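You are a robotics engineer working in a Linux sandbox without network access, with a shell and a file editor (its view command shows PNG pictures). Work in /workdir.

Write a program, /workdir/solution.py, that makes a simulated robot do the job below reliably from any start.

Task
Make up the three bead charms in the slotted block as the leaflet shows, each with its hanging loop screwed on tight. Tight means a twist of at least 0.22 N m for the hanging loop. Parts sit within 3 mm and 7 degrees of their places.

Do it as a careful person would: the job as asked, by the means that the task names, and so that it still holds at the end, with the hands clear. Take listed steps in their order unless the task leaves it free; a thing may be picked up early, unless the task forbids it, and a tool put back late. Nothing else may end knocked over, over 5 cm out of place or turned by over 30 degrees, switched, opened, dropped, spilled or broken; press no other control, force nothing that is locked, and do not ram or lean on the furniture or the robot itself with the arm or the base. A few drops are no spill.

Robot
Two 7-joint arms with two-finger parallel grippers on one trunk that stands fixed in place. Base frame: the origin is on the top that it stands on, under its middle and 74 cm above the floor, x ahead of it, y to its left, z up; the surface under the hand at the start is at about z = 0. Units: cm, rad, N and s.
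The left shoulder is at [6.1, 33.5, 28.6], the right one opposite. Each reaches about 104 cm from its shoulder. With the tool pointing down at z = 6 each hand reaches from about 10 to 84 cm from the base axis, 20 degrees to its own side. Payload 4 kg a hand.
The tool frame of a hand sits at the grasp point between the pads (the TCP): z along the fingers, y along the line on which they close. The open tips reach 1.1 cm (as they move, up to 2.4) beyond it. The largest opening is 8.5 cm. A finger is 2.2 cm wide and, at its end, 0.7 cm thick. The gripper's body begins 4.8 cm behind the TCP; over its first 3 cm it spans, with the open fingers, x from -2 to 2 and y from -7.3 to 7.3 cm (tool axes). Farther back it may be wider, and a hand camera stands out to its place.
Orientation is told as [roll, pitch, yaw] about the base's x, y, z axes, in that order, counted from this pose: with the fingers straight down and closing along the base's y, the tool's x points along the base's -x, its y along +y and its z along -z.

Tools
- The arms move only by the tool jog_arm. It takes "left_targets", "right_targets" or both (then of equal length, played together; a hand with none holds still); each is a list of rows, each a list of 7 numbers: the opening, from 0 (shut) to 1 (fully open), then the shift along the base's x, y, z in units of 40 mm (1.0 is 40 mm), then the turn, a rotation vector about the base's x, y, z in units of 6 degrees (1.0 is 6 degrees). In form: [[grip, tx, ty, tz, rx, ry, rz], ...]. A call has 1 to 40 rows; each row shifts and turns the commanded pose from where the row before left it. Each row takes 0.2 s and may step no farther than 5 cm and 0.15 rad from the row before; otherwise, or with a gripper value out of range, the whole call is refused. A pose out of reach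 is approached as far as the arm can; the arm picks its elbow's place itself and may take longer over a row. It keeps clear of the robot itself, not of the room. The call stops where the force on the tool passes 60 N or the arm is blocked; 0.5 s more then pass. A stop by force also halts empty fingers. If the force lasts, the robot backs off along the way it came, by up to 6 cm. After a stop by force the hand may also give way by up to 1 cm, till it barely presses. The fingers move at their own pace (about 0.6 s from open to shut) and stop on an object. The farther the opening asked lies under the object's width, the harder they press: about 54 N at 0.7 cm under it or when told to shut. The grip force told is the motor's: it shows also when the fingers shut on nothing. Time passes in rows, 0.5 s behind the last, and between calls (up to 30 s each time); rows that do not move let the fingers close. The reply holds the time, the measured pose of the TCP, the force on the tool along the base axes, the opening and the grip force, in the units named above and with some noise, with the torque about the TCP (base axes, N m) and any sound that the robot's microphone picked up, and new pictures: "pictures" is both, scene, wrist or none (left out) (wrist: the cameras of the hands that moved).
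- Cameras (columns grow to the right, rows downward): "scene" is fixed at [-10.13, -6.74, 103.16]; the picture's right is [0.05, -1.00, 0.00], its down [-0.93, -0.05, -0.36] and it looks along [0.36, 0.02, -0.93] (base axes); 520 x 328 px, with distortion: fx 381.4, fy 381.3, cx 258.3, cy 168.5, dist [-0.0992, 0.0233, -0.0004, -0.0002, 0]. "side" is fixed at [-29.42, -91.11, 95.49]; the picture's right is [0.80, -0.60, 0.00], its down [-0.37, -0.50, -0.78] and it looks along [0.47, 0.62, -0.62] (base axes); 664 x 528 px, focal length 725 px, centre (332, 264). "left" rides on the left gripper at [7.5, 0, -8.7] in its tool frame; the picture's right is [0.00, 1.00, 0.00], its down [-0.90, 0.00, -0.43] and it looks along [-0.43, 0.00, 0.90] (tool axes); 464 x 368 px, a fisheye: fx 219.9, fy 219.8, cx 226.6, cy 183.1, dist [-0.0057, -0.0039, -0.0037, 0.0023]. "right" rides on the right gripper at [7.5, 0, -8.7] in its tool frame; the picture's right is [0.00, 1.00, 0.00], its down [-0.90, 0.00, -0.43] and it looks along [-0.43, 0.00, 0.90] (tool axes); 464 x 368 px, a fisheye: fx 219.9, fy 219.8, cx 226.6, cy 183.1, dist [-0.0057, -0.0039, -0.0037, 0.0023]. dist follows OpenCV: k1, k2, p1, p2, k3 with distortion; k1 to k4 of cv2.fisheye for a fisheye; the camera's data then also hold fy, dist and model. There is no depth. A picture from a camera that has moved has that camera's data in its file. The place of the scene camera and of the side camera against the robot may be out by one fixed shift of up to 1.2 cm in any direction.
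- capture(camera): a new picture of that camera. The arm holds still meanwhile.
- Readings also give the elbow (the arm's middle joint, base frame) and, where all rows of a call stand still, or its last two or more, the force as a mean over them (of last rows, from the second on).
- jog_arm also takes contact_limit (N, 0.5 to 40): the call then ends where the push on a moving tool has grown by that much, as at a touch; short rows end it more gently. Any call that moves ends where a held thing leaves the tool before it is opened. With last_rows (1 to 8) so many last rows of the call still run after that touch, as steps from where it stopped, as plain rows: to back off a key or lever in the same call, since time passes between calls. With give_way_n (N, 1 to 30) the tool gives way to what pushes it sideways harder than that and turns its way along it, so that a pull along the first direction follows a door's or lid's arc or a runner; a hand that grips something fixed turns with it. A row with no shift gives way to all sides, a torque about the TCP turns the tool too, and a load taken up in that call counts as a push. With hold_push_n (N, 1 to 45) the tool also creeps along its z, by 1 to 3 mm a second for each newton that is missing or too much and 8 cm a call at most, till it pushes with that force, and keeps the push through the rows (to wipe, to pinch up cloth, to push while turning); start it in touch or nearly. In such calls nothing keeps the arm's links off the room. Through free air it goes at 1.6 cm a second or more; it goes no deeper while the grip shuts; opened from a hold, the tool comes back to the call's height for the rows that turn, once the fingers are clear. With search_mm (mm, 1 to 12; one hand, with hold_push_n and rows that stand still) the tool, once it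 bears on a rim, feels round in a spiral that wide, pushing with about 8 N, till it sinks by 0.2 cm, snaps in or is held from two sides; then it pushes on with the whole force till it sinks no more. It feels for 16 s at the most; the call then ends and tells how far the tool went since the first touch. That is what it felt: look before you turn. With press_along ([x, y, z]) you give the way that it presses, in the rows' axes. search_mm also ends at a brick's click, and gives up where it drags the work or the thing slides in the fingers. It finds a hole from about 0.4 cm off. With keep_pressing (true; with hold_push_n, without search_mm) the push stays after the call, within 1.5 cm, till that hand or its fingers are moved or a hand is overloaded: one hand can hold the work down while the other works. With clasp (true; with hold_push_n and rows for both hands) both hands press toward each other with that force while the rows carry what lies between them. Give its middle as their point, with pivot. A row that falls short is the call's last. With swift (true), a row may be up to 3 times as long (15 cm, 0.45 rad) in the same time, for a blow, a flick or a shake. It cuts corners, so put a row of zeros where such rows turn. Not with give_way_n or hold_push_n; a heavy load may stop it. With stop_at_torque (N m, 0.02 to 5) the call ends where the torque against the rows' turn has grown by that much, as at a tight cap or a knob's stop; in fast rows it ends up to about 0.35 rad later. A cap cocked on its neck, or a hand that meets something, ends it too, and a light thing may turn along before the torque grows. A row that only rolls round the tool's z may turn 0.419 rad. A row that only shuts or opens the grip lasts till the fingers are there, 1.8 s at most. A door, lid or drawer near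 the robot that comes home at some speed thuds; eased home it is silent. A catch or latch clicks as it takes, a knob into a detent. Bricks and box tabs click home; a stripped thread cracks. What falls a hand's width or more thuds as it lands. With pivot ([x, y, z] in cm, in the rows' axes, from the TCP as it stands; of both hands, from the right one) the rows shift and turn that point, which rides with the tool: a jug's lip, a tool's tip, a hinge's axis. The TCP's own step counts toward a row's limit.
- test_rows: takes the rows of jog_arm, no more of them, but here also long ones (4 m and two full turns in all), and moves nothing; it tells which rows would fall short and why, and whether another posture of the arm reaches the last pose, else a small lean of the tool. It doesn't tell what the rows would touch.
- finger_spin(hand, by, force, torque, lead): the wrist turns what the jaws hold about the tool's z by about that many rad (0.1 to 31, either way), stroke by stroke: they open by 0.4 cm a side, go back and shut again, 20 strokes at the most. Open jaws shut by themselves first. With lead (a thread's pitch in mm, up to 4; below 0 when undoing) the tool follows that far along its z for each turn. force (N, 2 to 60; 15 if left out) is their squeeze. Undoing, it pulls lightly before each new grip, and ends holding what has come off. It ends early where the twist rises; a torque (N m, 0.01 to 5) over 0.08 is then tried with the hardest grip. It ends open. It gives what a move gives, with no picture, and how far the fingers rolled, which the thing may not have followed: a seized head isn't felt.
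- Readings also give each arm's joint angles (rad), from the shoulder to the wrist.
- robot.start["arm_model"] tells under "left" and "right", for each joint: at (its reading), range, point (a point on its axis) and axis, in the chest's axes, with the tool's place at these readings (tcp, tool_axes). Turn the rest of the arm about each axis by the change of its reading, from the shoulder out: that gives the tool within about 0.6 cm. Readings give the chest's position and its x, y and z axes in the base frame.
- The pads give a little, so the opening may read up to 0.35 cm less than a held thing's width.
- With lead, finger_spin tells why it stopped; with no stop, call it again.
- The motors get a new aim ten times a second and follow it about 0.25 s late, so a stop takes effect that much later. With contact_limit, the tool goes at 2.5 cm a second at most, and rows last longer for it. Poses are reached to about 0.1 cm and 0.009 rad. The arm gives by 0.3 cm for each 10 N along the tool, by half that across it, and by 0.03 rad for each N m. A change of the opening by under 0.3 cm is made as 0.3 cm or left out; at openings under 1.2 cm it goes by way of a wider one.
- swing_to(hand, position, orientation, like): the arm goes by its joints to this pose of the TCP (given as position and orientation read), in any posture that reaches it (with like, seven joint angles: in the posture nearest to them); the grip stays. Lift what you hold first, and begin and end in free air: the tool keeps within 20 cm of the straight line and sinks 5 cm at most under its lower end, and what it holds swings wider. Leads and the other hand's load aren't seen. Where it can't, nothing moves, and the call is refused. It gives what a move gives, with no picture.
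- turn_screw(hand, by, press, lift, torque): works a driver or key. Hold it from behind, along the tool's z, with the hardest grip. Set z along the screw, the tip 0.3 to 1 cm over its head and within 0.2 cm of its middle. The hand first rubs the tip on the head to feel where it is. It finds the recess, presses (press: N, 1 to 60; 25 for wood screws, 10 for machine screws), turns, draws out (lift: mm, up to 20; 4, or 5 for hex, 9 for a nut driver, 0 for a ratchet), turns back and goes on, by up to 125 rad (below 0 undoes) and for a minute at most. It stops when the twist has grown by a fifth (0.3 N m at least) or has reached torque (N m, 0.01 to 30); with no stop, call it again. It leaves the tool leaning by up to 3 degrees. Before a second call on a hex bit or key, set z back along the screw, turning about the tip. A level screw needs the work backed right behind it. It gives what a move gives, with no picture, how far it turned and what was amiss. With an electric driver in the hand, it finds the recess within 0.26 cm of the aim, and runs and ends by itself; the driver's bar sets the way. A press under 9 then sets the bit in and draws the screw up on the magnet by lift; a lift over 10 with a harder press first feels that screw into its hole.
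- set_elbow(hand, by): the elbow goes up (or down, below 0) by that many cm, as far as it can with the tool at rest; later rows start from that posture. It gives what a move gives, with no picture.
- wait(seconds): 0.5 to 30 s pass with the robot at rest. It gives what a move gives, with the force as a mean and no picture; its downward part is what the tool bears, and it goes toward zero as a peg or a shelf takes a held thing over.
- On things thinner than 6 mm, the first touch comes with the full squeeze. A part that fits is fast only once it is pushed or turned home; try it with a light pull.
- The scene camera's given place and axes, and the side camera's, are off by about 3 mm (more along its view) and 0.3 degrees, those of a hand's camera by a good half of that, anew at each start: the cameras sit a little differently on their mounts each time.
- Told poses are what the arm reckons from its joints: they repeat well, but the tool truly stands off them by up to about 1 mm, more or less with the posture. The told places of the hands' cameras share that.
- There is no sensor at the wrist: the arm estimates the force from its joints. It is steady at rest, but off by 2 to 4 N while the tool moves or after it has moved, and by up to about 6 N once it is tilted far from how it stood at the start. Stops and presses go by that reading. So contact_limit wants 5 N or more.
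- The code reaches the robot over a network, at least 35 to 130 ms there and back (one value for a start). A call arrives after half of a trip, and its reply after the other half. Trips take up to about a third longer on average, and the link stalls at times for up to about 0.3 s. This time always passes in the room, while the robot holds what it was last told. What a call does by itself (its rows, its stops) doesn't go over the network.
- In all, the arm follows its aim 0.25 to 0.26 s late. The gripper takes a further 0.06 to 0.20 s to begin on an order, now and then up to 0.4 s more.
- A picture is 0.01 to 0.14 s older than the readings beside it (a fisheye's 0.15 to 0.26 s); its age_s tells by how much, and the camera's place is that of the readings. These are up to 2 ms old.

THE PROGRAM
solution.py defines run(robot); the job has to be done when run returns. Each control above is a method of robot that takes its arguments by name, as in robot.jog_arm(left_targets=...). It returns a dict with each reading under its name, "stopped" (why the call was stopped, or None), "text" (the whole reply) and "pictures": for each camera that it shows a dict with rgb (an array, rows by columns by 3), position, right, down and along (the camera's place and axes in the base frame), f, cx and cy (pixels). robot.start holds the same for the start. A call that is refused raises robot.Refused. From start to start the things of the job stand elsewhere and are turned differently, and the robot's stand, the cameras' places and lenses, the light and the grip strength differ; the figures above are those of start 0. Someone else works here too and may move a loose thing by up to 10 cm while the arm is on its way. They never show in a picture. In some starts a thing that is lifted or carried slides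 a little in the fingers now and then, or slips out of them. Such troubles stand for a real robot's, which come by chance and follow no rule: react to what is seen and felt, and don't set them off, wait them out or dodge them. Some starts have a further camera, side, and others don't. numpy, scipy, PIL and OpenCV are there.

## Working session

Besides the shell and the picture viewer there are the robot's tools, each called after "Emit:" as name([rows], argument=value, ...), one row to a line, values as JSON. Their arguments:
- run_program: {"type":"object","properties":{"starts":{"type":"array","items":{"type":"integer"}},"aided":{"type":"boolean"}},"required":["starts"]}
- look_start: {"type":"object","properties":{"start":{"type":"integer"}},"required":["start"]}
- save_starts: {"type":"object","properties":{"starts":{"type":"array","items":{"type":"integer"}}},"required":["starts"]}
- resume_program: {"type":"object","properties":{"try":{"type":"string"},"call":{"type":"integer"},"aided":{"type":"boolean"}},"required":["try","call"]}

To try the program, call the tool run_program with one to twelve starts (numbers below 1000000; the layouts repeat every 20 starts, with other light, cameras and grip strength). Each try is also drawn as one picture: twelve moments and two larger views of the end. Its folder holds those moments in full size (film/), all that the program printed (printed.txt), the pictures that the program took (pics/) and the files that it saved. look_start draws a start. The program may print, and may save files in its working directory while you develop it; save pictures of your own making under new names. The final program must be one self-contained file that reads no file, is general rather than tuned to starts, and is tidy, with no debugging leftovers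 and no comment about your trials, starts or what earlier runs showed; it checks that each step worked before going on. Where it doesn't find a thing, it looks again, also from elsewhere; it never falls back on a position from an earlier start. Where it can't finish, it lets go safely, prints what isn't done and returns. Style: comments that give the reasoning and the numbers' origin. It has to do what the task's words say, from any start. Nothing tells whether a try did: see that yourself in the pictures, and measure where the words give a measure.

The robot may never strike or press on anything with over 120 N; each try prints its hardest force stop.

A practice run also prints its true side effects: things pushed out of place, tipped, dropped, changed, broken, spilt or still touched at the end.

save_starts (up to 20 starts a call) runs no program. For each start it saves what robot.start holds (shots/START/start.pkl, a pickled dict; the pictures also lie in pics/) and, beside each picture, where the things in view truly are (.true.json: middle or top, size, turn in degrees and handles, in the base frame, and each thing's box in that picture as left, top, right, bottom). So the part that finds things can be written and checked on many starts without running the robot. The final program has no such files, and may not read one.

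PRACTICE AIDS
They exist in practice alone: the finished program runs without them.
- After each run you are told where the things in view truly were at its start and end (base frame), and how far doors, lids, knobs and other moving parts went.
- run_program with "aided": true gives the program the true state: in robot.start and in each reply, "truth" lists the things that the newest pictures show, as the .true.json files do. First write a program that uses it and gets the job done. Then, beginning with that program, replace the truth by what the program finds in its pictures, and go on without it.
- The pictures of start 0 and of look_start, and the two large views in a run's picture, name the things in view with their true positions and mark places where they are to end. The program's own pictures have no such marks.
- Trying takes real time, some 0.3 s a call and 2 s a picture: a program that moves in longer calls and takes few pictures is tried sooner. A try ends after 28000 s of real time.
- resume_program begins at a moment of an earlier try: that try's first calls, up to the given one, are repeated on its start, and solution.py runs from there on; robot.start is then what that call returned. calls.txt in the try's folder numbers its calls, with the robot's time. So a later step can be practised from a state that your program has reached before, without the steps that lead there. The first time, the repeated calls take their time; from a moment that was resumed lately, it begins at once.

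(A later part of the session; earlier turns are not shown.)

```bash
cd /workdir && cat src/60_bench.py
```

```text
# ---------------------------------------------------------------- getting about and looking

class Bench:
    """The two arms at the table: what stands in their way, how they get about, and the block."""

    def __init__(self, robot):
        self.robot = robot
        self.left, self.right = Arm(robot, 'left'), Arm(robot, 'right')
        self.block = None
        self.charms = [[], [], []]      # the names of the parts in each slot, from the bar up

    def other(self, arm):
        return self.right if arm is self.left else self.left

    def seat(self, arm, slot):
        """The pose of a bar that stands in a slot."""
        return chain(arm.block, level(0, SLOT_Y[slot], SLOT_FLOOR))

    def stack_top(self, slot):
        return SLOT_FLOOR + COLLAR_TOP + sum(PARTS[name].height for name in self.charms[slot][1:5])

    def obstacles(self, arm, beside):
        """Balls (x, y, z, radius) round the robot's mast and bases, the resting arm and the charms."""
        balls = [(1.6 - 0.23 * z, 0, z, 6.5 if z < 15 else 4) for z in range(2, 60, 4)]
        balls += [(6, y, z, 5.5) for y in (-33, 33) for z in range(2, 30, 4)]
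        balls += [(*self.other(arm).shoulder[:2], z, 9) for z in range(30, 60, 5)]
        balls += [(*self.other(arm).home.at[:2], z, 9) for z in range(28, 60, 6)]
        for slot, charm in enumerate(self.charms):
            if charm and slot != beside:
                (x, y, _), top = self.seat(arm, slot).at, self.stack_top(slot)
                tip, thick = (ROD_TIP + 1.6, 0.8) if 'loop' in charm else (ROD_TIP, ROD_RADIUS)
                balls += [(x, y, z, BIG.width / 2 if z < top - 1 else thick) for z in np.arange(tip, 2, -0.7)]
        return np.array(balls)

    def clearance(self, arm, pose, opening, beside=None):
        """The hand's least distance from all that is known to be there, but the charm in slot `beside`."""
        boxes, balls = hand_boxes(opening), self.obstacles(arm, beside)
        local = points_of(inverse(pose), balls[:, :3])[:, None]
        outside = np.maximum(np.maximum(boxes[:, 0] - local, local - boxes[:, 1]), 0)
        corners = np.array([points_of(pose, box(*limits.T)) for limits in boxes])
        gaps = [(np.linalg.norm(outside, axis=-1) - balls[:, 3:]).min(),
                corners[1, :, 2].min() - 0.5, corners[2:, :, 2].min() - 2.2]      # the trays' floors and rails
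        if self.block:
            # The leaflet leans back by 30 degrees from a foot 11 cm or more behind the block; the wall is 37 behind.
            x, y, z = (corners.reshape(-1, 3) - self.block.at).T
            gaps += [np.max([0.87 * (10 + 0.57 * z - x), y - 6, -46 - y, z - 30], axis=0).min(), 36 - x.max()]
        return min(gaps)

    def effort(self, arm, pose, opening, beside=None):
        """How awkward a pose is, on the scale of degrees of tilt; infinite if it will not do."""
        twist = abs(arm.posture(pose)[6])
        gap = self.clearance(arm, pose, opening, beside) if arm.reaches(pose) else 0
        # Near the last joint's end the arm has to help with its elbow.
        return 0.08 * twist + 50 * (twist > 150) + 15 * max(0.0, 1.8 - gap) if gap > 0.3 else np.inf

    def travel(self, arm, pose):
        """Goes to a pose in free air: straight if it is near, or else over everything."""
        self.park(self.other(arm))
        top = max(arm.pose.at[2], pose.at[2], 7.0)
        start, end = at_height(arm.pose, top), at_height(pose, top)
        if (not arm.held and apart(start.at, end.at) < 15 and degrees_apart(start, end) < 60
                and all(self.effort(arm, between(start, end, share), arm.asked) < 25 for share in np.linspace(0, 1, 9))):
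            arm.go(start, end, pose)
        else:
            self.cross(arm, pose)

    def cross(self, arm, pose):
        # A swing may sink on its way, so what hangs lowest starts 3.5 cm over a finished charm.
        height = 23.5 if arm.held and np.linalg.norm(arm.held.at) > 4 else 20.0
        arm.go(at_height(arm.pose, height))
        arm.swing(at_height(pose, height))
        arm.go(pose)

    def park(self, arm):
        if arm.off(arm.home) > 2:
            self.cross(arm, arm.home)

    def view_from(self, arm, point, offset):
        """Looks at a point with the camera at `offset` from it, in the easiest pose that shows it
        well. The charms are masked out of the view. Returns None if there is no such pose."""
        eye, sight = point + offset, -offset / np.linalg.norm(offset)
        options = []
        for yaw in range(0, 360, 15):
            for pitch in range(-50, 51, 10):
                axes = tool_axes(yaw, pitch)
                pose = Pose(eye - axes @ arm.mount.at, axes)
                right, down, along = sight @ axes @ arm.mount.axes
                above, aside = np.degrees(np.arctan2(-down, along)), np.degrees(np.arcsin(right))
                # The point must be clear of the fingers and of the picture's edge.
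                if 0 <= above <= 31 and abs(aside) < 25 and tip_height(pose, arm.asked) > LOOSE_TOP + 1.5 * bool(arm.held):
                    options.append((abs(pitch) + 0.5 * abs(aside) + 2 * self.effort(arm, pose, arm.asked), pose))
        pose = easiest(options)
        if pose is None:
            return None
        self.travel(arm, pose)
        view = arm.look()
        for slot, charm in enumerate(self.charms):
            if charm:
                view.hide([drum(1.6, z, z + 3.7) for z in (1.8, 5.5, 9.2)], self.seat(arm, slot))
        return view

    def view_down(self, arm, point, height):
        """Looks straight down at a point, from higher up if the arm cannot get that near."""
        views = (self.view_from(arm, point * (1, 1, 0), Z * (height + extra)) for extra in (0, 2, 5, 9, 14))
        return next(filter(None, views), None)

    def view_aslant(self, arm, point, away):
        """A view that, with one from `away`, gives the depth: as near and as much across as can be."""
        bearing = heading(point - away) if apart(point, away) > 3 else arm.easy_yaw(point) - 180
        views = (self.view_from(arm, point, turn(Z, bearing + side) @ (0.6 * height, 0, height))
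                 for height in (14, 18, 24) for side in (0, 60, -60, 120, -120, 180))
        return next(filter(None, views), None)

    def make_ready(self):
        """Both hands draw back from the leaflet and the wall, and apart, before they turn."""
        for arm in (self.right, self.left):
            arm.go(Pose(np.array([35.0, arm.pose.at[1], 27.0]), arm.pose.axes))
        for arm in sorted((self.left, self.right), key=lambda arm: -arm.sign * arm.pose.at[1]):
            arm.go(Pose(np.array([35.0, 36.0 * arm.sign, 27.0]), arm.pose.axes))
            arm.swing(arm.home)
            arm.jaws(3.5)

    def find_block(self):
        for x, y, z in ((31, 2, 20), (29, -10, 18), (29, 14, 18), (31, 2, 16), (29, -22, 24), (29, 28, 24)):
            self.travel(self.left, Pose(np.array([x, y, z], float), tool_axes(180)))
            for guess in spot_block(self.left.look())[:2]:
                if self.calibrate(self.left, guess) and any(self.calibrate(self.right, self.left.block) for _ in range(2)):
                    self.block = self.left.block
                    return
        raise Trouble('the slotted block was not found')

    def calibrate(self, arm, block):
        """Measures the block from three sides, which also tells how the camera sits on the hand."""
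        sightings = []
        for turned, pitch, z in ((0, -12, 15), (-120, 0, 8), (0, 0, 8), (120, 0, 8)):
            axes = tool_axes(arm.easy_yaw(block.at) + turned, pitch)
            pose = Pose(points_of(block, (-2, 0, z)) - 3.5 * axes[:, 0], axes)
            pose = next(filter(arm.reaches, (shifted(pose, extra * Z) for extra in range(15))), None)
            if pose is None:
                return False
            (arm.go if sightings else partial(self.travel, arm))(pose)
            view = arm.look()
            pixels = measure_marks(view, block, 0.8 if sightings else 1.3)
            if not sightings:
                if len(pixels) < 4:
                    return False
                block = adjust([(view, pixels)], block, arm.mount, True)[0]
                arm.white = white_of(view, block)
            sightings.append((view, pixels))
        block, mount, misfit = adjust(sightings, block, arm.mount, False)
        if misfit > 1.2 or sum(len(pixels) for _, pixels in sightings) < 12:
            return False
        arm.block, arm.mount = block, mount
        return True

    def follow_block(self):
        """Measures the block again, as it stands loose. One view is good to 0.1 cm, so less is left alone."""
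        view = self.view_down(self.left, points_of(self.block, LABEL_X * X), 19)
        pixels = measure_marks(view, self.block, 1.3) if view else {}
        if len(pixels) >= 3:
            block, _, misfit = adjust([(view, pixels)], self.block, self.left.mount, True)
            if misfit < 1.2 and max(apart(points_of(block, y * Y), points_of(self.block, y * Y)) for y in SLOT_Y) > 0.12:
                self.right.block = chain(chain(block, inverse(self.block)), self.right.block)
                self.left.block = self.block = block


def easiest(options):
    """The choice with the least effort among (effort, choice) pairs, or None if none will do."""
    effort, choice = min(options, key=lambda option: option[0], default=(np.inf, None))
    return choice if effort < np.inf else None
```

```bash
cd /workdir && cat src/65_fetch.py
```

```text
# ---------------------------------------------------------------- finding and fetching loose parts

Found = namedtuple('Found', 'arm view pose')


def pinch(point, drop, yaw, pitch, width, to_turn=False):
    """The hand's pose that has a point between its pads, and no finger corner more than `drop` under
    it. A tilted hand holds it near the pads' lower corner, unless it is to tilt the other way later."""
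    axes, sine = tool_axes(yaw, pitch), abs(np.sin(np.radians(pitch)))
    aside = 0.0 if to_turn and abs(pitch) < 25 else -0.5 * np.sign(pitch)
    depth = min(0.8, (drop - (1.1 - abs(aside)) * sine) / np.sqrt(1 - sine ** 2))
    return Pose(point - axes @ (aside, 0, finger_reach(width) - depth), axes)


def tilt_of(name, axes):
    """How far a part is from standing upright. A bead may stand on either end."""
    tilt = angle_between(axes[:, 2], Z)
    return tilt if name == 'loop' else min(tilt, 180 - tilt)


class Fetcher(Bench):
    """Finds loose parts wherever they lie, and gets them into the hand the right way up."""
    PITCHES = range(-33, 34, 3)     # for picking up; the camera allows no more
    RESTS = range(-33, 58, 3)       # for putting down on bare table

    def __init__(self, robot):
        super().__init__(robot)
        self.rails = None       # the pose that the last bar was taken from
        self.hint = None        # where the wanted part was last put down or lost
        self.failed = []        # the hand's poses at grips that missed the wanted part

    def own_arm(self, name):
        return self.left if name in ('bar', 'loop') else self.right

    def arm_for(self, name, place):
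        """The part's own arm, unless that would have to reach over to the other arm's base."""
        own = self.own_arm(name)
        return own if name == 'bar' or own.sign * place[1] > -12 else self.other(own)

    # ---- finding

    def is_loose_place(self, at, name=None):
        """Whether a part can lie at a place: not under the robot or on the leaflet. The white labels
        would pass for spacers, and the block's wood for a dark bead."""
        x, y, _ = points_of(inverse(self.block), at)
        if name == 'dark' and -3.5 < x < 2.5 and abs(y) < 10.5:
            return False
        return (at[0] > 8 and not (x > 10.5 and -46 < y < 6) and x < 36
                and all(apart((x, y), place) > 1.2 for place, _, _ in MARKS[:3]))

    def stations(self, name):
        """Places to look down at: where the part was last, its tray, and then the whole table."""
        # The outermost bar comes first: the hand slants most for slot 1, and to the leaflet's side.
        tray = self.block.at + {'bar': (1, 30, 0), 'loop': (-5, 26, 0)}.get(name, (-1, -25, 0))
        first = [tray] if self.hint is None else [self.hint, tray]
        table = [self.block.at + (x, y, 0) for x in (-11, 2, 20) for y in range(-56, 57, 16)]
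        return first + sorted(filter(self.is_loose_place, table), key=lambda place: apart(place, first[0]))

    def misses_at(self, place):
        return [pose for pose in self.failed if apart(points_of(pose, (0, 0, 1.8)), place) < 2.0]

    def find(self, name):
        for height in (24, 18):
            for station in self.stations(name):
                wide = self.view_down(self.arm_for(name, station), station, height)
                if wide is None:
                    continue
                if name in ('bar', 'loop'):
                    guesses = spot_brass(wide, station, 14)[name == 'loop']
                else:
                    guesses = [level(*seen.at) for seen in spot_beads(wide, station, 14) if seen.name == name]
                examine = {'bar': self.examine_bar, 'loop': self.examine_loop}.get(name, partial(self.examine_bead, name))
                for guess in sorted(guesses, key=lambda guess: apart(guess.at, station)):
                    if self.is_loose_place(guess.at, name) and len(self.misses_at(guess.at)) < 3:
                        found = examine(self.arm_for(name, guess.at), wide, guess)
                        if found:
                            return found
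        raise Trouble('it was not found')

    def examine_bar(self, arm, wide, guess):
        view = self.view_aslant(arm, points_of(guess, (0, 0, 3)), wide.camera.at)
        if view is None:
            return None
        bar, quality, _ = fit_bar([wide, view], guess)
        # A stray bar has to wait till there is room for it on the rails.
        return Found(arm, view, bar) if quality > 0.7 and (self.rails or is_on_rails(bar)) else None

    def examine_loop(self, arm, wide, guess):
        above = self.view_down(arm, guess.at, 15)
        aslant = above and self.view_aslant(arm, guess.at, above.camera.at)
        if aslant is None:
            return None
        loop, quality, _ = fit_loop([above, aslant], on_sight_line(wide, guess, 1.0))
        return Found(arm, above, loop) if quality > 0.75 and -0.2 < loop.at[2] < 4 else None

    def examine_bead(self, name, arm, wide, guess):
        bead, view = PARTS[name], self.view_down(arm, guess.at, 15)
        seen = [seen.at for seen in spot_beads(view, guess.at, 2.5) if seen.name == name] if view else []
        if not seen or not self.is_loose_place(seen[0], name):
            return None
        # From straight above it does not matter whether the bead is on the table or in its tray.
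        rough = level(*seen[0][:2], 0.3 + bead.height / 2)
        middle, roundness = find_outline(view, rough, bead)
        doubt = 0.0
        if roundness < 0.1 or (name == 'dark' and apart(middle, rough.at) > 0.35):
            # Beads give 0.14 or more; corners and strips have gaps in their outline. Only a dark bead
            # on wood merges with its shadow: its colour places it to 0.35 cm, and its hole has to prove it.
            if name != 'dark':
                return None
            middle, doubt = rough.at, 0.35
        hole, contrast = find_hole(view, level(*middle[:2], 0.3 + bead.height), bead, 0.6)
        # A bead that is tilted by less than 20 degrees falls back on its flat end.
        if contrast > 0.3 + doubt / 2 and apart(hole, middle) < 0.13 + 0.06 * bead.height + doubt:
            return Found(arm, view, level(*(hole if doubt else (hole + middle) / 2)))
        axis, contrast = self.hole_axis(arm, view, middle, bead)
        return None if doubt and contrast < 0.3 else Found(arm, view, pointing(middle, axis))

    def hole_axis(self, arm, above, middle, bead):
        """Looks at a toppled bead from one side after another for its hole, and returns its direction
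        and contrast. If no side shows it, any turn of the bead is as good as another."""
        views = (self.view_from(arm, middle, turn(Z, arm.easy_yaw(middle) + bearing) @ (13, 0, 11))
                 for bearing in (180, 90, 270, 135, 225, 45, 315, 0))
        axis, best = turn(Z, arm.easy_yaw(middle) + 180) @ X, 0.25
        for view in filter(None, itertools.chain([above], views)):
            direction, contrast = find_axis(view, middle, bead)
            if contrast > best:
                axis, best = direction, contrast
            if best > 0.4:
                break
        return axis, best

    def free_spot(self, arm, name):
        """A bare place to put a part down. Its own arm goes behind or beside its tray, where the hand
        can tilt every way; the other arm hands it over in front of the block."""
        if arm is self.own_arm(name):
            area = self.block.at + ((17, 22, 0) if arm is self.left else (14, -60, 0))
        else:
            area = np.array([max(15.0, self.block.at[0] - 13), np.clip(self.block.at[1], -3, 3), 0])
        view = self.view_down(arm, area, 19)
        if view is None:
            raise Trouble('there is no room to put it down')
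        return min((area + y * Y for y in range(-6, 7, 2)),
                   key=lambda spot: unevenness(view, sheet(level(*spot), 3.5, 3.5, 6)) + 0.003 * apart(spot, area))

    # ---- gripping

    def grip_effort(self, found, hand, opening):
        """The effort of a grip, which grows with what lies where the open fingers come down, and
        with grips like it that have missed."""
        effort = self.effort(found.arm, hand, opening)
        if effort < np.inf:
            (yaw, pitch, _), place = tool_angles(hand.axes), points_of(hand, (0, 0, 1.8))
            cells = np.vstack([sheet(chain(level(*place[:2], 1.5, yaw), level(0, side * (opening / 2 + 0.6), 0)), 1.4, 0.7, 8)
                               for side in (-1, 1)])
            effort += abs(pitch) + min(60, 300 * max(0.0, unevenness(found.view, cells) - 0.15))
            effort += sum(60 for miss in self.misses_at(place) if abs(wrap(tool_angles(miss.axes)[0] - yaw, 180)) < 25)
        return effort

    def grips(self, found, point, drop, width, opening, yaws, to_turn=False):
        """For each yaw the least tilted grip that will do, with its effort. A tilt takes the wrist
        away from the shoulder, or the hand away from a charm. To stand a part up, the hand starts
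        at -21 degrees, which leaves 12 of the 90 for the part to fall by itself."""
        for yaw in yaws:
            for pitch in sorted(self.PITCHES, key=lambda pitch: abs(pitch + 21 * to_turn)):
                hand = pinch(point, drop, yaw, pitch, width, to_turn)
                effort = self.grip_effort(found, hand, opening)
                if effort < np.inf:
                    yield effort, hand
                    break

    def hover(self, arm, hand, opening):
        """Opens the jaws, and brings them over a grip."""
        arm.jaws(opening)
        over = shifted(hand, Z * max(1.5, LOOSE_TOP - tip_height(hand, opening)))
        self.travel(arm, over)
        arm.settle(over)

    def lift(self, arm, hand, part, narrowest, widest):
        """Shuts the jaws at a grip and lifts the part, if it is as wide as it should be."""
        opening = arm.asked
        arm.settle(hand)
        if not narrowest < arm.jaws(0) < widest:
            self.failed.append(hand)
            arm.jaws(opening)
            raise Setback('the jaws did not get it')
        held = chain(inverse(arm.pose), part)
        arm.held = Pose(held.at - Y * held.at[1] * (np.linalg.norm(held.at) < 4), held.axes)     # the jaws centre it
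        arm.rise(4)

    def fetch(self, name):
        """Gets a bead or loop into its own arm's hand, upright. One that lies on its side or
        awkwardly is put down on bare table first."""
        found, part = self.find(name), PARTS[name]
        arm, upright = found.arm, tilt_of(name, found.pose.axes) < 1
        middle = np.r_[found.pose.at[:2], (part.height if upright else part.width) / 2]
        point = np.r_[middle[:2], max(middle[2], 0.7)]
        opening, ready = max(part.width + 0.9, 0 if upright else 3.2), upright and arm is self.own_arm(name)
        hand, axes, widths = None, found.pose.axes, (part.width - 0.3, part.width + 0.3)
        if ready and name == 'loop':
            # A loop is held by the faces of its ring, which the jaws turn square to them.
            ring = heading(axes[:, 0])
            yaws = [ring + half + off for half in (0, 180) for off in range(-30, 31, 10)]
            hand = easiest((effort + 0.7 * abs(wrap(tool_angles(hand.axes)[0] - ring, 180)), hand) for effort, hand in
                           self.grips(found, middle + RING_MIDDLE * Z, 0.5, RING_THICKNESS, opening, yaws))
            ready = hand is not None
            if ready:
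                axes, widths = turn(Z, tool_angles(hand.axes)[0]), (0.25, 0.6)
        if hand is None:
            grips = self.grips(found, point, point[2] - 0.15, part.width, opening, range(0, 360, 10), not upright)
            hand = easiest((effort + 2 * min(tilt_of(name, tool_axes(0, rest) @ hand.axes.T @ axes) for rest in self.RESTS), hand)
                           for effort, hand in grips)
            widths = widths if upright else (part.height - 0.35, part.width + 0.3)
        if hand is None:
            self.failed += [pinch(point, 0.5, 0, 0, 0)] * 3
            raise Setback('it lies out of reach')
        self.hover(arm, hand, opening)
        # The finger tips feel for the floor beside the part.
        arm.feel(shifted(hand, -(tip_height(hand, opening) + 0.3) * Z), step=0.3)
        floor = tip_height(arm.pose, opening) * Z
        self.lift(arm, shifted(hand, floor), Pose(middle + floor, axes), *widths)
        if not ready:
            raise Setback('it has to be put down upright and within reach')

    def put_down(self, arm, name):
        """Puts the held bead or loop on bare table, as near to upright as the hand can turn it."""
        spot, held = self.free_spot(arm, name), arm.held
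        opening, options = arm.opening + 1.0, []
        for pitch in self.RESTS:
            tilt = tilt_of(name, tool_axes(0, pitch) @ held.axes)
            for yaw in range(0, 360, 15):
                hand = Pose(spot + 0.7 * Z - tool_axes(yaw, pitch) @ held.at, tool_axes(yaw, pitch))
                options.append((3 * tilt + self.effort(arm, hand, opening), hand))
        hand = easiest(options)
        if hand is None:
            raise Trouble('there is no room to put it down')
        self.travel(arm, shifted(hand, 4 * Z))
        self.let_go(arm, shifted(hand, -0.6 * Z), opening)
        self.hint = spot

    def let_go(self, arm, lowest, opening):
        """Lowers what is held till it rests, and leaves it there."""
        arm.feel(lowest, limit=6, step=0.2)
        arm.jaws(opening)
        arm.rise(4)

    # ---- bars

    def fetch_bar(self, grasp):
        """Takes a bar off the rails, with the hand at `grasp` in the bar's frame. A stray bar leaves
        no room for a slanting hand, so it is laid on the rails first."""
        found = self.find('bar')
        arm, bar = found.arm, pointing(np.r_[found.pose.at[:2], RAIL_Z], found.pose.axes[:, 2] * (1, 1, 0))
        hand = chain(bar, grasp)
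        # Half a cm of the hand's boxes is air here: with the jaws nearly shut its links are drawn in.
        if not (is_on_rails(found.pose) and arm.reaches(hand) and self.clearance(arm, hand, 1.6) > -0.5
                and len(self.misses_at(points_of(bar, (0, 0, 5)))) < 2):
            self.fetch_stray_bar(found)
            raise Setback('it has to be laid on the rails')
        arm.jaws(1.6)
        self.travel(arm, shifted(hand, 4 * Z))
        bar, quality, _ = fit_shape([arm.look()], BAR_SHAPE, bar, (0, 0, 4), (0, 0.5, 0.5, 5, 0, 0))
        if quality < 0.7:
            raise Setback('it is no longer there')
        hand = chain(bar, grasp)
        arm.settle(shifted(hand, 1.8 * Z))
        if not arm.feel(hand):
            self.failed.append(hand)
            raise Setback('something is in the way of the fingers')
        self.rails = bar
        self.lift(arm, hand, bar, 0.22, 0.55)

    def fetch_stray_bar(self, found):
        """Takes a bar by the edges of its paddle, in a way that also lets the hand get to the rails."""
        arm, bar = found.arm, found.pose
        paddle, hands = points_of(bar, (0, 0, 1.2)), []
        if self.rails:
            hands = [pinch(paddle, 0.55, heading(bar.axes[:, 2]) + half, pitch, 2.2)
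                     for half in (0, 180) for pitch in self.PITCHES]
        hand = easiest((self.grip_effort(found, hand, 3.2) + self.effort(arm, chain(self.rails, chain(inverse(bar), hand)), 3.2), hand)
                       for hand in hands)
        if hand is None:
            self.failed += [pinch(bar.at, 0.5, 0, 0, 0)] * 3
            raise Setback('it lies out of reach')
        self.hover(arm, hand, 3.2)
        if not arm.feel(hand, step=0.2):
            hand = shifted(hand, (arm.pose.at[2] - hand.at[2] + 0.08) * Z)
        self.lift(arm, hand, bar, 1.7, 2.5)

    def lay_bar(self, arm):
        hand = chain(self.rails, inverse(arm.held))
        self.travel(arm, shifted(hand, 5 * Z))
        self.let_go(arm, hand, arm.opening + 1.0)
        self.hint = points_of(self.rails, (0, 0, 3))


def is_on_rails(bar):
    return all(abs(z - RAIL_Z) < 0.45 for z in points_of(bar, [(0, 0, 1), (0, 0, 8)])[:, 2])
```

```bash
cd /workdir && cat src/70_job.py src/90_dev.py; cat mk.sh brief.sh; cat ex/drop.py ex/noscrew.py
```

```text
# ---------------------------------------------------------------- the job

# Where to try for a hole that the rod's tip has missed: two rings round the first aim, and then
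# as far as the slot lets a bar lean.
PATTERN = ([np.zeros(3)] + [turn(Z, bearing + 90 * ring) @ X * 0.22 * ring for ring in (1, 2) for bearing in range(0, 360, 60)]
           + [0.66 * X, -0.66 * X])


class Job(Fetcher):
    TRIES = 12      # for one part; setting a toppled one upright takes up to three

    # ---- bars

    def bar_grasp(self, slot):
        """The hand's pose in a bar's frame. The hand is 45 degrees off the rod, so that it leans as
        much one way over the lying bar as the other way over the standing one. For a slot near the
        shoulder it is also swung round the rod, which takes the wrist away from the shoulder."""
        for swing in range(0, 41, 2):
            # The lower finger must clear the tray's floor, so a swung hand holds the rod nearer its tips.
            room = RAIL_Z - TRAY_FLOOR - 0.3 - 1.5 * np.sin(np.radians(swing))
            depth = finger_reach(0) + 1.1 - room / np.cos(np.radians(swing)) / np.sqrt(0.5)
            axes = tool_axes(swing, -45)
            grasp = Pose(5.0 * Z - depth * axes[:, 2], axes)
            if self.left.reaches(chain(self.seat(self.left, slot), grasp)):
                return grasp
        raise Trouble('its slot is out of reach')

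    def stand_bar(self, slot, name):
        arm, seat, depth = self.left, self.seat(self.left, slot), BLOCK_TOP - SLOT_FLOOR
        self.fetch_bar(self.bar_grasp(slot))
        hand = chain(seat, inverse(arm.held))
        with self.falling_into(arm, seat):
            self.travel(arm, shifted(hand, (depth + 2) * Z))
            self.check_hold(arm, name)
            arm.settle(shifted(hand, (depth + 0.4) * Z))
            arm.feel(shifted(hand, 0.05 * Z), step=0.12)
            if arm.pose.at[2] > hand.at[2] + 0.6:
                arm.send([[0] * 6] * 5, hold_push_n=8, search_mm=3, press_along=[0, 0, -1])
            if arm.pose.at[2] > hand.at[2] + 0.6:
                raise Astray('it did not go into the slot')
            if apart(arm.pose.at, hand.at) > 0.08:      # a bar stays as askew as it is left
                arm.feel(Pose(np.r_[hand.at[:2], arm.pose.at[2]], hand.axes), step=0.1)
        arm.jaws(2.0)
        arm.go(shifted(arm.pose, -4 * arm.pose.axes[:, 2]))
        if find_rod(arm.look(), seat, self.stack_top(slot) + 0.3) is None:
            raise Astray('it does not stand in the slot')
        self.charms[slot].append(name)

    @contextlib.contextmanager
    def falling_into(self, arm, seat):
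        """A part that slips out right over its place may well land in it: the step's own check will tell."""
        try:
            yield
        except Slipped:
            if apart(points_of(arm.pose, (0, 0, 1.8)), seat.at) > 2.5:
                raise

    def check_hold(self, arm, name):
        """Looks whether a bar or bead still sits in the fingers as it was taken. Returns the view."""
        view, pose = arm.look(), chain(arm.pose, arm.held)
        if name == 'bar':
            fitted, quality, _ = fit_shape([view], BAR_SHAPE, pose, (0, 0, 5), (0.2, 0.2, 0.5, 0, 4, 0))
            seen, expected, good = fitted.at, pose.at, quality > 0.6
        else:
            top = chain(pose, level(0, 0, PARTS[name].height / 2))
            seen, contrast = find_hole(view, top, PARTS[name], 0.7)
            expected, good = top.at, contrast > 0.25
        sight = expected - view.camera.at       # one view tells little along this line
        if not good or np.linalg.norm(np.cross(seen - expected, sight)) > 0.3 * np.linalg.norm(sight):
            raise Setback('it has slid in the fingers')
        return view

    # ---- beads and loops

    def over_rod(self, arm, slot, name, low, yaws):
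        """The hand's pose that has the held part's underside at the rod's tip, turned so that the
        hand can take it down to height `low` past the other charms."""
        seat, options = self.seat(arm, slot), []
        for yaw in yaws:
            hand = chain(level(*seat.at[:2], ROD_TIP + PARTS[name].height / 2, yaw), inverse(arm.held))
            options.append((max(self.effort(arm, shifted(hand, z * Z), arm.opening + 1, slot) for z in (low - ROD_TIP, 0, 2)), hand))
        hand = easiest(options)
        if hand is None:
            raise Setback('as it is held, the hand cannot get it to the rod')
        return hand

    def thread_bead(self, slot, name):
        arm, bead, seat = self.right, PARTS[name], self.seat(self.right, slot)
        self.fetch(name)
        over = self.over_rod(arm, slot, name, self.stack_top(slot), range(0, 360, 10))
        # The lowest beads slide the last bit by themselves: the gripper's body, 4.8 cm behind the TCP, is over the rod.
        down = at_height(shifted(over, (self.stack_top(slot) + 0.1 - ROD_TIP) * Z), ROD_TIP - 4.6)
        # From a little beyond the rod, the camera sees the bead's place past the hand.
        beyond = shifted(over, 2 * Z - 2.5 * over.axes[:, 0] * (1, 1, 0))
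        self.travel(arm, beyond)
        before = self.check_hold(arm, name)
        lean = find_rod(before, seat, self.stack_top(slot) + 0.3)
        if lean is None:
            raise Astray('the rod is not to be seen')
        with self.falling_into(arm, seat):
            for offset in lean + PATTERN:
                arm.settle(shifted(over, offset + Z * min(0.9, arm.pose.at[2] + 0.4 - over.at[2])))
                if arm.feel(shifted(over, offset - 1.2 * Z), limit=6, step=0.14):
                    break
            else:
                raise Astray('the rod did not go into its hole')
            arm.feel(down, step=0.4)
        arm.jaws(bead.width + 0.9)
        arm.go(shifted(over, 2 * Z), beyond)
        place = np.r_[seat.at[:2], self.stack_top(slot) + bead.height / 2]
        if change(before, arm.look(), place, 0.35 * bead.width) < 0.14:      # a bead makes 0.18 or more, shadows 0.1
            raise Astray('it is not on the rod')
        self.charms[slot].append(name)

    def add_loop(self, slot, name):
        arm, seat = self.left, self.seat(self.left, slot)
        self.fetch(name)
        ring = heading(seat.axes[:, 1])         # in the paddle's plane, as the leaflet shows; the thread has whole turns
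        over = self.over_rod(arm, slot, name, ROD_TIP - 0.5, (ring, ring + 180))
        with self.falling_into(arm, seat):
            self.travel(arm, shifted(over, 1.5 * Z))
            for offset in PATTERN:
                arm.settle(shifted(over, offset + Z * min(0.9, arm.pose.at[2] - over.at[2])))
                arm.feel(shifted(over, offset - 1.2 * Z), limit=6, step=0.1)
                # The loop has taken if a light pull brings the charm along; the slot is three times as deep.
                rest, before = arm.pose, arm.look()
                arm.rise(0.6)
                if has_risen(before, arm.look(), np.r_[seat.at[:2], self.stack_top(slot) - BIG.height / 2]):
                    break
            else:
                raise Astray('it did not take on the rod')
            arm.feel(Pose(np.r_[over.at[:2], rest.at[2]], rest.axes), limit=6, step=0.15)
        arm.jaws(2.6)
        self.screw_loop(slot, ring)
        self.leave_upright(slot, ring)
        self.charms[slot].append(name)

    def screw_loop(self, slot, ring):
        """Turns the loop home by its ring, half a turn to a grip. The hand only rolls: faster rolls,
        or shifts while it holds on, would swing the elbow and lean the bar."""
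        arm = self.left
        place = np.r_[self.seat(arm, slot).at[:2], ROD_TIP + 3.6]       # the finger tips are 0.2 cm over the barrel
        easy = arm.easy_yaw(place)
        yaw, turned = easy + 10 + wrap(ring - easy - 10, 180), 0.0
        arm.rise(3)
        arm.go(Pose(place + 3 * Z, tool_axes(easy + wrap(tool_angles(arm.pose.axes)[0] - easy) / 2)),
               Pose(place + 3 * Z, tool_axes(yaw)))
        arm.settle(Pose(place, tool_axes(yaw)))
        while turned < THREAD_TURN + 200:
            shut, slack, twists = arm.jaws(0), arm.twist, [0.0]
            if shut < 0.25:
                raise Astray('it is not on the rod')
            if shut > 0.7:
                raise Trouble('its ring cannot be gripped')
            while yaw > easy - 77:
                # The last 30 degrees go in steps of 3, so that the twist stays far from stripping the thread.
                rolled = arm.roll(-max(3, min(yaw - easy + 80, THREAD_TURN - 30 - turned)), 10, stop_at_torque=0.6)
                yaw, turned = yaw + rolled, turned - rolled
                # One reading of the twist is good to 0.1 N m only. At about 0.45 N m, twice what is
                # asked, the ring begins to prise the jaws apart; that and the readings have to agree.
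                twists.append(arm.twist - slack)
                prised = arm.opening - shut
                if (prised > 0.08 and max(twists[-3:]) > TIGHT + 0.08) or min(twists[-2:]) > TIGHT + 0.35:
                    return
                if prised > 0.25:
                    raise Trouble('its ring slips in the jaws')
            arm.jaws(2.6)
            yaw += arm.roll(180, 12, sink=THREAD_LEAD / 2)
        raise Trouble('it does not come tight')

    def leave_upright(self, slot, ring):
        """Lets go of a finished charm. It may fall aside in its slot's play; shutting the jaws on
        its ring then brings it back."""
        arm = self.left
        arm.roll(9, 9, sink=0.1)        # undoes the wind-up in the pads, and sets the paddle down
        rest, loop = arm.pose, level(*self.seat(arm, slot).at[:2], LOOP_HOME, ring)
        for _ in range(3):
            arm.jaws(2.6)
            arm.rise(3)
            seen, quality, _ = fit_shape([arm.look()], LOOP_SHAPE, loop, (0, 0, 0), (0, 0.5, 0, 0, 0, 0))
            if quality < 0.3 or apart(seen.at, loop.at) < 0.25:
                return
            arm.go(rest, step=1.0)
            arm.jaws(0)
        arm.jaws(2.6)
        arm.rise(3)

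    # ---- the whole

    def add_part(self, slot, name):
        """Does one step of one charm, beginning again after each setback."""
        step = {'bar': self.stand_bar, 'loop': self.add_loop}.get(name, self.thread_bead)
        self.hint, self.failed, setback = None, [], None
        for _ in range(self.TRIES):
            try:
                if isinstance(setback, Astray):
                    self.follow_block()
                return step(slot, name)
            except (Setback, self.robot.Refused) as failure:
                setback = failure
            finally:
                self.clear_hands(name)
        raise Trouble(setback)

    def clear_hands(self, name):
        """Leaves both hands empty, open and over the loose parts, whatever they were in the middle of."""
        for arm in (self.left, self.right):
            for _ in range(3):
                try:
                    if arm.held:
                        self.lay_bar(arm) if name == 'bar' else self.put_down(arm, name)
                    if arm.asked == 0:
                        self.hint = points_of(arm.pose, (0, 0, 1.8))
                        arm.jaws(arm.opening + 2)
                    if tip_height(arm.pose, arm.opening) < LOOSE_TOP:
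                        arm.rise(LOOSE_TOP)
                    break
                except (Setback, self.robot.Refused):
                    continue

    def run(self):
        """Returns what has been left undone."""
        undone = {}
        try:
            self.make_ready()
            self.find_block()
        except (Setback, Trouble, self.robot.Refused) as trouble:
            return [f'all three charms, as {trouble}']
        for done, step in enumerate(STEPS):
            for slot, name in enumerate(step):
                if len(self.charms[slot]) == done:
                    try:
                        self.add_part(slot, name)
                    except Trouble as trouble:
                        undone[slot] = f'charm {slot + 1} from its part {done + 1} ({name}) on, as {trouble}'
        for arm in (self.left, self.right):
            with contextlib.suppress(Setback, self.robot.Refused):
                self.park(arm)
        return list(undone.values())


def run(robot):
    for what in Job(robot).run():
        print('Not done:', what)


import pickle, sys, time, traceback
np.set_printoptions(suppress=True, precision=2, linewidth=200)
LOG=open('log.txt','w'); NV=[0]; T0=time.time(); NOW=[0]; TRUTH=[None]; EVENTS=[]; LIMIT=[3600]
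def _f(a):
    if isinstance(a,Pose): return f'<{a.at.round(2)} z{a.axes[:,2].round(2).tolist()} h{heading(a.axes[:,1])-90:.0f}>'
    if isinstance(a,(float,np.floating)): return f'{a:.2f}'
    return str(a)
def note(*a): print(f'[{NOW[0]:.0f}s v{NV[0]-1}]',*map(_f,a),file=LOG,flush=True)
def where(n=3): return '/'.join([f.name for f in traceback.extract_stack()[:-2] if f.name not in('run','<module>','_run_code','_run_module_as_main','add_part','<genexpr>','wrapped','take','_run')][-n:])
def state(arm): return f'{arm.side[0]} {arm.pose.at.round(2)} {tool_angles(arm.pose.axes).round()} q{arm.joints.round().astype(int)} F{arm.force} o{arm.opening}'
_take=Arm.take
def take(self,reply):
    NOW[0]=reply.get('time_s',0); TRUTH[0]=reply.get('truth') or TRUTH[0]
    if NOW[0]>LIMIT[0]: LIMIT[0]=1e9; raise RuntimeError('dev time cap')
    self.joints=np.degrees(reply[self.side+'_joint angles']); self.force=np.array(reply[self.side+'_ft_force'])
    try: return _take(self,reply)
    finally:
        extra=[l for l in reply.get('text','').split('\n') if l and not l.startswith(('time_s','left_','right_','chest','truth','left joints','right joints','stops so far'))]
        if extra and reply is not self.robot.start:
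            text=' | '.join(extra).replace("the force on the tool changed by as much as was asked; the commanded pose now lies on the row's line, as far along as the tool got",'CONTACT')
            note('   !',where(3),state(self),text[:260])
            if 'CONTACT' not in text and 'torque' not in text: EVENTS.append(f'{NOW[0]:.0f}s {text[:70]}')
        track(self,reply)
def track(arm,reply):
    t=reply.get('truth')
    if not arm.held or not t: arm.tracked=None; return
    def local(x): return points_of(inverse(arm.pose),np.array(x['centre'],float))
    old=getattr(arm,'tracked',None)
    c=[x for x in t if not old or x['name']==old[0]]
    if old and 'loop' in old[0]: c=[x for x in c if np.linalg.norm(local(x))<5]
    if not c: return
    x=min(c,key=lambda x:np.linalg.norm(local(x)-(old[1] if old else (0,0,1.8))))
    d=local(x)
    if not old:
        if np.linalg.norm(d-(0,0,1.8))<4.5: arm.tracked=(x['name'],d)
    elif np.linalg.norm(d-old[1])>0.25:
        note('   SLID',x['name'],d-old[1],'tilt',x['tilt'],'yaw',x['yaw'],'at',x['centre'],state(arm)); arm.tracked=(x['name'],d) if np.linalg.norm(d)<6 else None
Arm.take=take
class Spy:
    def __init__(self,robot): self._r=robot
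    def __getattr__(self,k): return getattr(self._r,k)
    def capture(self,**k):
        r=self._r.capture(**k); self.last=r; TRUTH[0]=r.get('truth'); return r
    def swing_to(self,**k):
        try: return self._r.swing_to(**k)
        except self._r.Refused as e: note('   SWING REFUSED',np.round(k['position'],1),np.degrees(k['orientation']).round(),str(e)[:200]); EVENTS.append('swing refused'); raise
    def jog_arm(self,**k):
        try: return self._r.jog_arm(**k)
        except self._r.Refused as e: note('   JOG REFUSED',where(),str(e)[:200]); EVENTS.append('jog refused'); raise
_look=Arm.look
def look(self):
    v=_look(self); p=self.robot.last['pictures'][self.side]; v.truth=TRUTH[0]; v.n=NV[0]; NV[0]+=1
    who=where(4).split('/')
    pickle.dump(dict(pic={k:p[k] for k in('rgb','f','fy','cx','cy','dist')},hand=tuple(v.hand),open=self.opening,mount=tuple(self.mount),white=self.white,truth=v.truth,side=self.side,who=who,block=self.block and tuple(self.block),extra=dict(held=self.held and tuple(self.held))),open(f'v{v.n:03d}.pkl','wb'))
    note('look','/'.join(who),state(self))
    return v
Arm.look=look
def _init(self,*a):
    Exception.__init__(self,*a); note('!!!',type(self).__name__,where(3),*a); EVENTS.append(f'{NOW[0]:.0f}s {type(self).__name__} {STEP[0]}: {a[0]}')
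Setback.__init__=Trouble.__init__=_init; STEP=['']
KIND={'bar':'bar','dark':'dark','spacer':'spacer','loop':'loop'}
def nearest(name,at):
    t=[x for x in TRUTH[0] or [] if KIND.get(name,'confetti') in x['name']]
    return min(t,key=lambda x:np.linalg.norm(np.array(x['centre'])-at)) if t else None
def versus(name,pose):
    c=points_of(pose,(0,0,{'bar':5.5,'loop':0.7}.get(name,0))); t=nearest(name,c)
    return f"true-est {np.array(t['centre'])-c} tilt {t['tilt']} yaw {t['yaw']}" if t else ''
def spy(owner,name,after=None,before=None):
    f=owner[name] if isinstance(owner,dict) else getattr(owner,name)
    def wrapped(*a,**k):
        if before: before(*a,**k)
        r=f(*a,**k)
        if after: after(r,*a,**k)
        return r
    owner.__setitem__(name,wrapped) if isinstance(owner,dict) else setattr(owner,name,wrapped)
G=globals()
def _step(job,slot,name): STEP[0]=f'{name}{slot+1}'; note('=====',STEP[0],f'{time.time()-T0:.0f}r')
spy(Job,'add_part',before=_step)
spy(Job,'find',lambda r,job,name: note('found',name,r.pose,versus(name,r.pose)))
spy(Job,'calibrate',lambda r,job,arm,b: note('calibrate',arm.side,r,arm.block))
spy(Job,'lift',lambda r,job,arm,*a: note('lifted',state(arm),'held',arm.held,versus(STEP[0][:-1],chain(arm.pose,arm.held))))
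spy(Job,'check_hold',before=lambda job,arm,name: note('hold',versus(name,chain(arm.pose,arm.held))))
spy(G,'find_rod',lambda r,*a: np.any(r) and note('LEAN',r))
spy(Job,'let_go',lambda r,job,arm,*a: note('let go',state(arm)))
spy(Job,'free_spot',lambda r,*a: note('free spot',r))
spy(Arm,'jaws',lambda r,arm,o: o==0 and note('   shut',where(2),r))
spy(Arm,'swing',lambda r,arm,p: (abs(arm.joints[2])>8) and note('   swung',state(arm)))
spy(G,'adjust',lambda r,s,b,*a: 'follow' in where(2) and note('FOLLOW',len(s[0][1]),r[0].at-b.at,degrees_apart(r[0],b),r[2]))
spy(G,'fit_bar',lambda r,*a: note('   fit_bar',*r))
spy(G,'fit_loop',lambda r,*a: note('   fit_loop',*r))
spy(G,'fit_shape',lambda r,v,s,p,*a: 'fit_loop' not in where(4) and 'fit_bar' not in where(4) and note('   fit',where(1),*r,'moved',r[0].at-p.at))
spy(G,'find_hole',lambda r,v,top,*a: note('   hole',where(1),r[0]-top.at,r[1]))
spy(G,'change',lambda r,*a: note('   change',where(1),f'{r:.3f}'))
spy(G,'find_outline',lambda r,*a: note('   round',r[1]))
spy(G,'spot_brass',lambda r,*a: note('   brass',[p.at[:2].round(1).tolist() for p in r[0]],[p.at[:2].round(1).tolist() for p in r[1]]))
spy(G,'spot_beads',lambda r,*a: note('   beads',[(s.name,*s.at[:2].round().astype(int).tolist(),round(s.strength,1)) for s in r]))
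def _roll(r,arm,d,*a,**k):
    t=[(x['name'][:4],x['centre'],x['yaw'],x['tilt']) for x in TRUTH[0] or [] if apart(x['centre'],arm.pose.at)<2 and ('loop' in x['name'] or 'bar' in x['name'])]
    note(f'   roll {d:.0f} {r:.1f} T{arm.twist}',state(arm),t)
spy(Arm,'roll',_roll)
_run=run
def run(robot):
    try: _run(Spy(robot))
    except Exception: traceback.print_exc(file=LOG); LOG.flush(); print(traceback.format_exc()[-300:])
    print('sim',NOW[0],'real',round(time.time()-T0),'views',NV[0],len(EVENTS),[e[:70] for e in EVENTS[:5]])
#!/bin/sh
# usage: mk.sh [final | extra files...]
cd /workdir
if [ "$1" = final ]; then cat src/[0-8]*.py > solution.py; else cat src/[0-9]*.py "$@" > solution.py; fi
python3 -m py_compile solution.py
#!/bin/bash
# brief.sh run from-regex count
awk "/$2/,0" runs/$1/log.txt | grep -E '=====|DROP|FINAL|found|let go|lifted|!!!|SLID|REFUSED|stopped in row [0-9]+ \([a-z]+ hand\): [^C]|out of reach|leant' | sed -E 's/ q\[[^]]*\] F\[[^]]*\]//; s/  +/ /g; s/0\.0,/0,/g; s/ v[0-9-]+\]/]&/; s/\] v/ v/' | head -${3:-40} | cut -c1-${4:-150}
LIMIT[0]=2300
def _drop_run(self):
    self.make_ready(); self.find_block()
    rng=np.random.default_rng(int(abs(self.robot.start['left_position'][0])*100)); out=[]
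    def step(slot,name):
        self.fetch(name); arm=self.own_arm(name)
        if name!='loop': arm.go(at_height(arm.pose,14)); self.check_hold(arm,name)
        if todo:
            z,tilt,share=todo.pop(0); p=arm.pose.at+share*(self.block.at-arm.pose.at); p[2]=z
            self.travel(arm,Pose(p,tool_axes(arm.easy_yaw(p)+rng.uniform(-40,40),-tilt,rng.uniform(-10,10))))
            note('DROP',name,p); arm.send([[0]*6]); arm.asked=4.0; arm.held=None; arm.send([[0]*6]); arm.asked=0; arm.send([[0]*6]*3)
            raise Slipped('on purpose')
        arm.go(at_height(arm.pose,15)); note('FINAL',versus(name,chain(arm.pose,arm.held))); arm.look()
    self.add_loop=self.thread_bead=step; self.TRIES=14
    for name in ('loop',rng.choice(['teal','purple','orange','yellow']),'dark','loop'):
        todo=[(rng.choice([9,12,20]),rng.choice([35,45]),rng.choice([0,0.3]))]
        t=NOW[0]; n=len(EVENTS)
        try: self.add_part(0,str(name)); out.append((str(name),len(EVENTS)-n,round(NOW[0]-t)))
        except Trouble as e: out.append((str(name),'FAIL',str(e)))
    print(out); EVENTS.clear()
    return []
Job.run=_drop_run
def _noscrew(self,slot,ring): self.left.rise(3)
Job.screw_loop=_noscrew
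LIMIT[0]=1700
```

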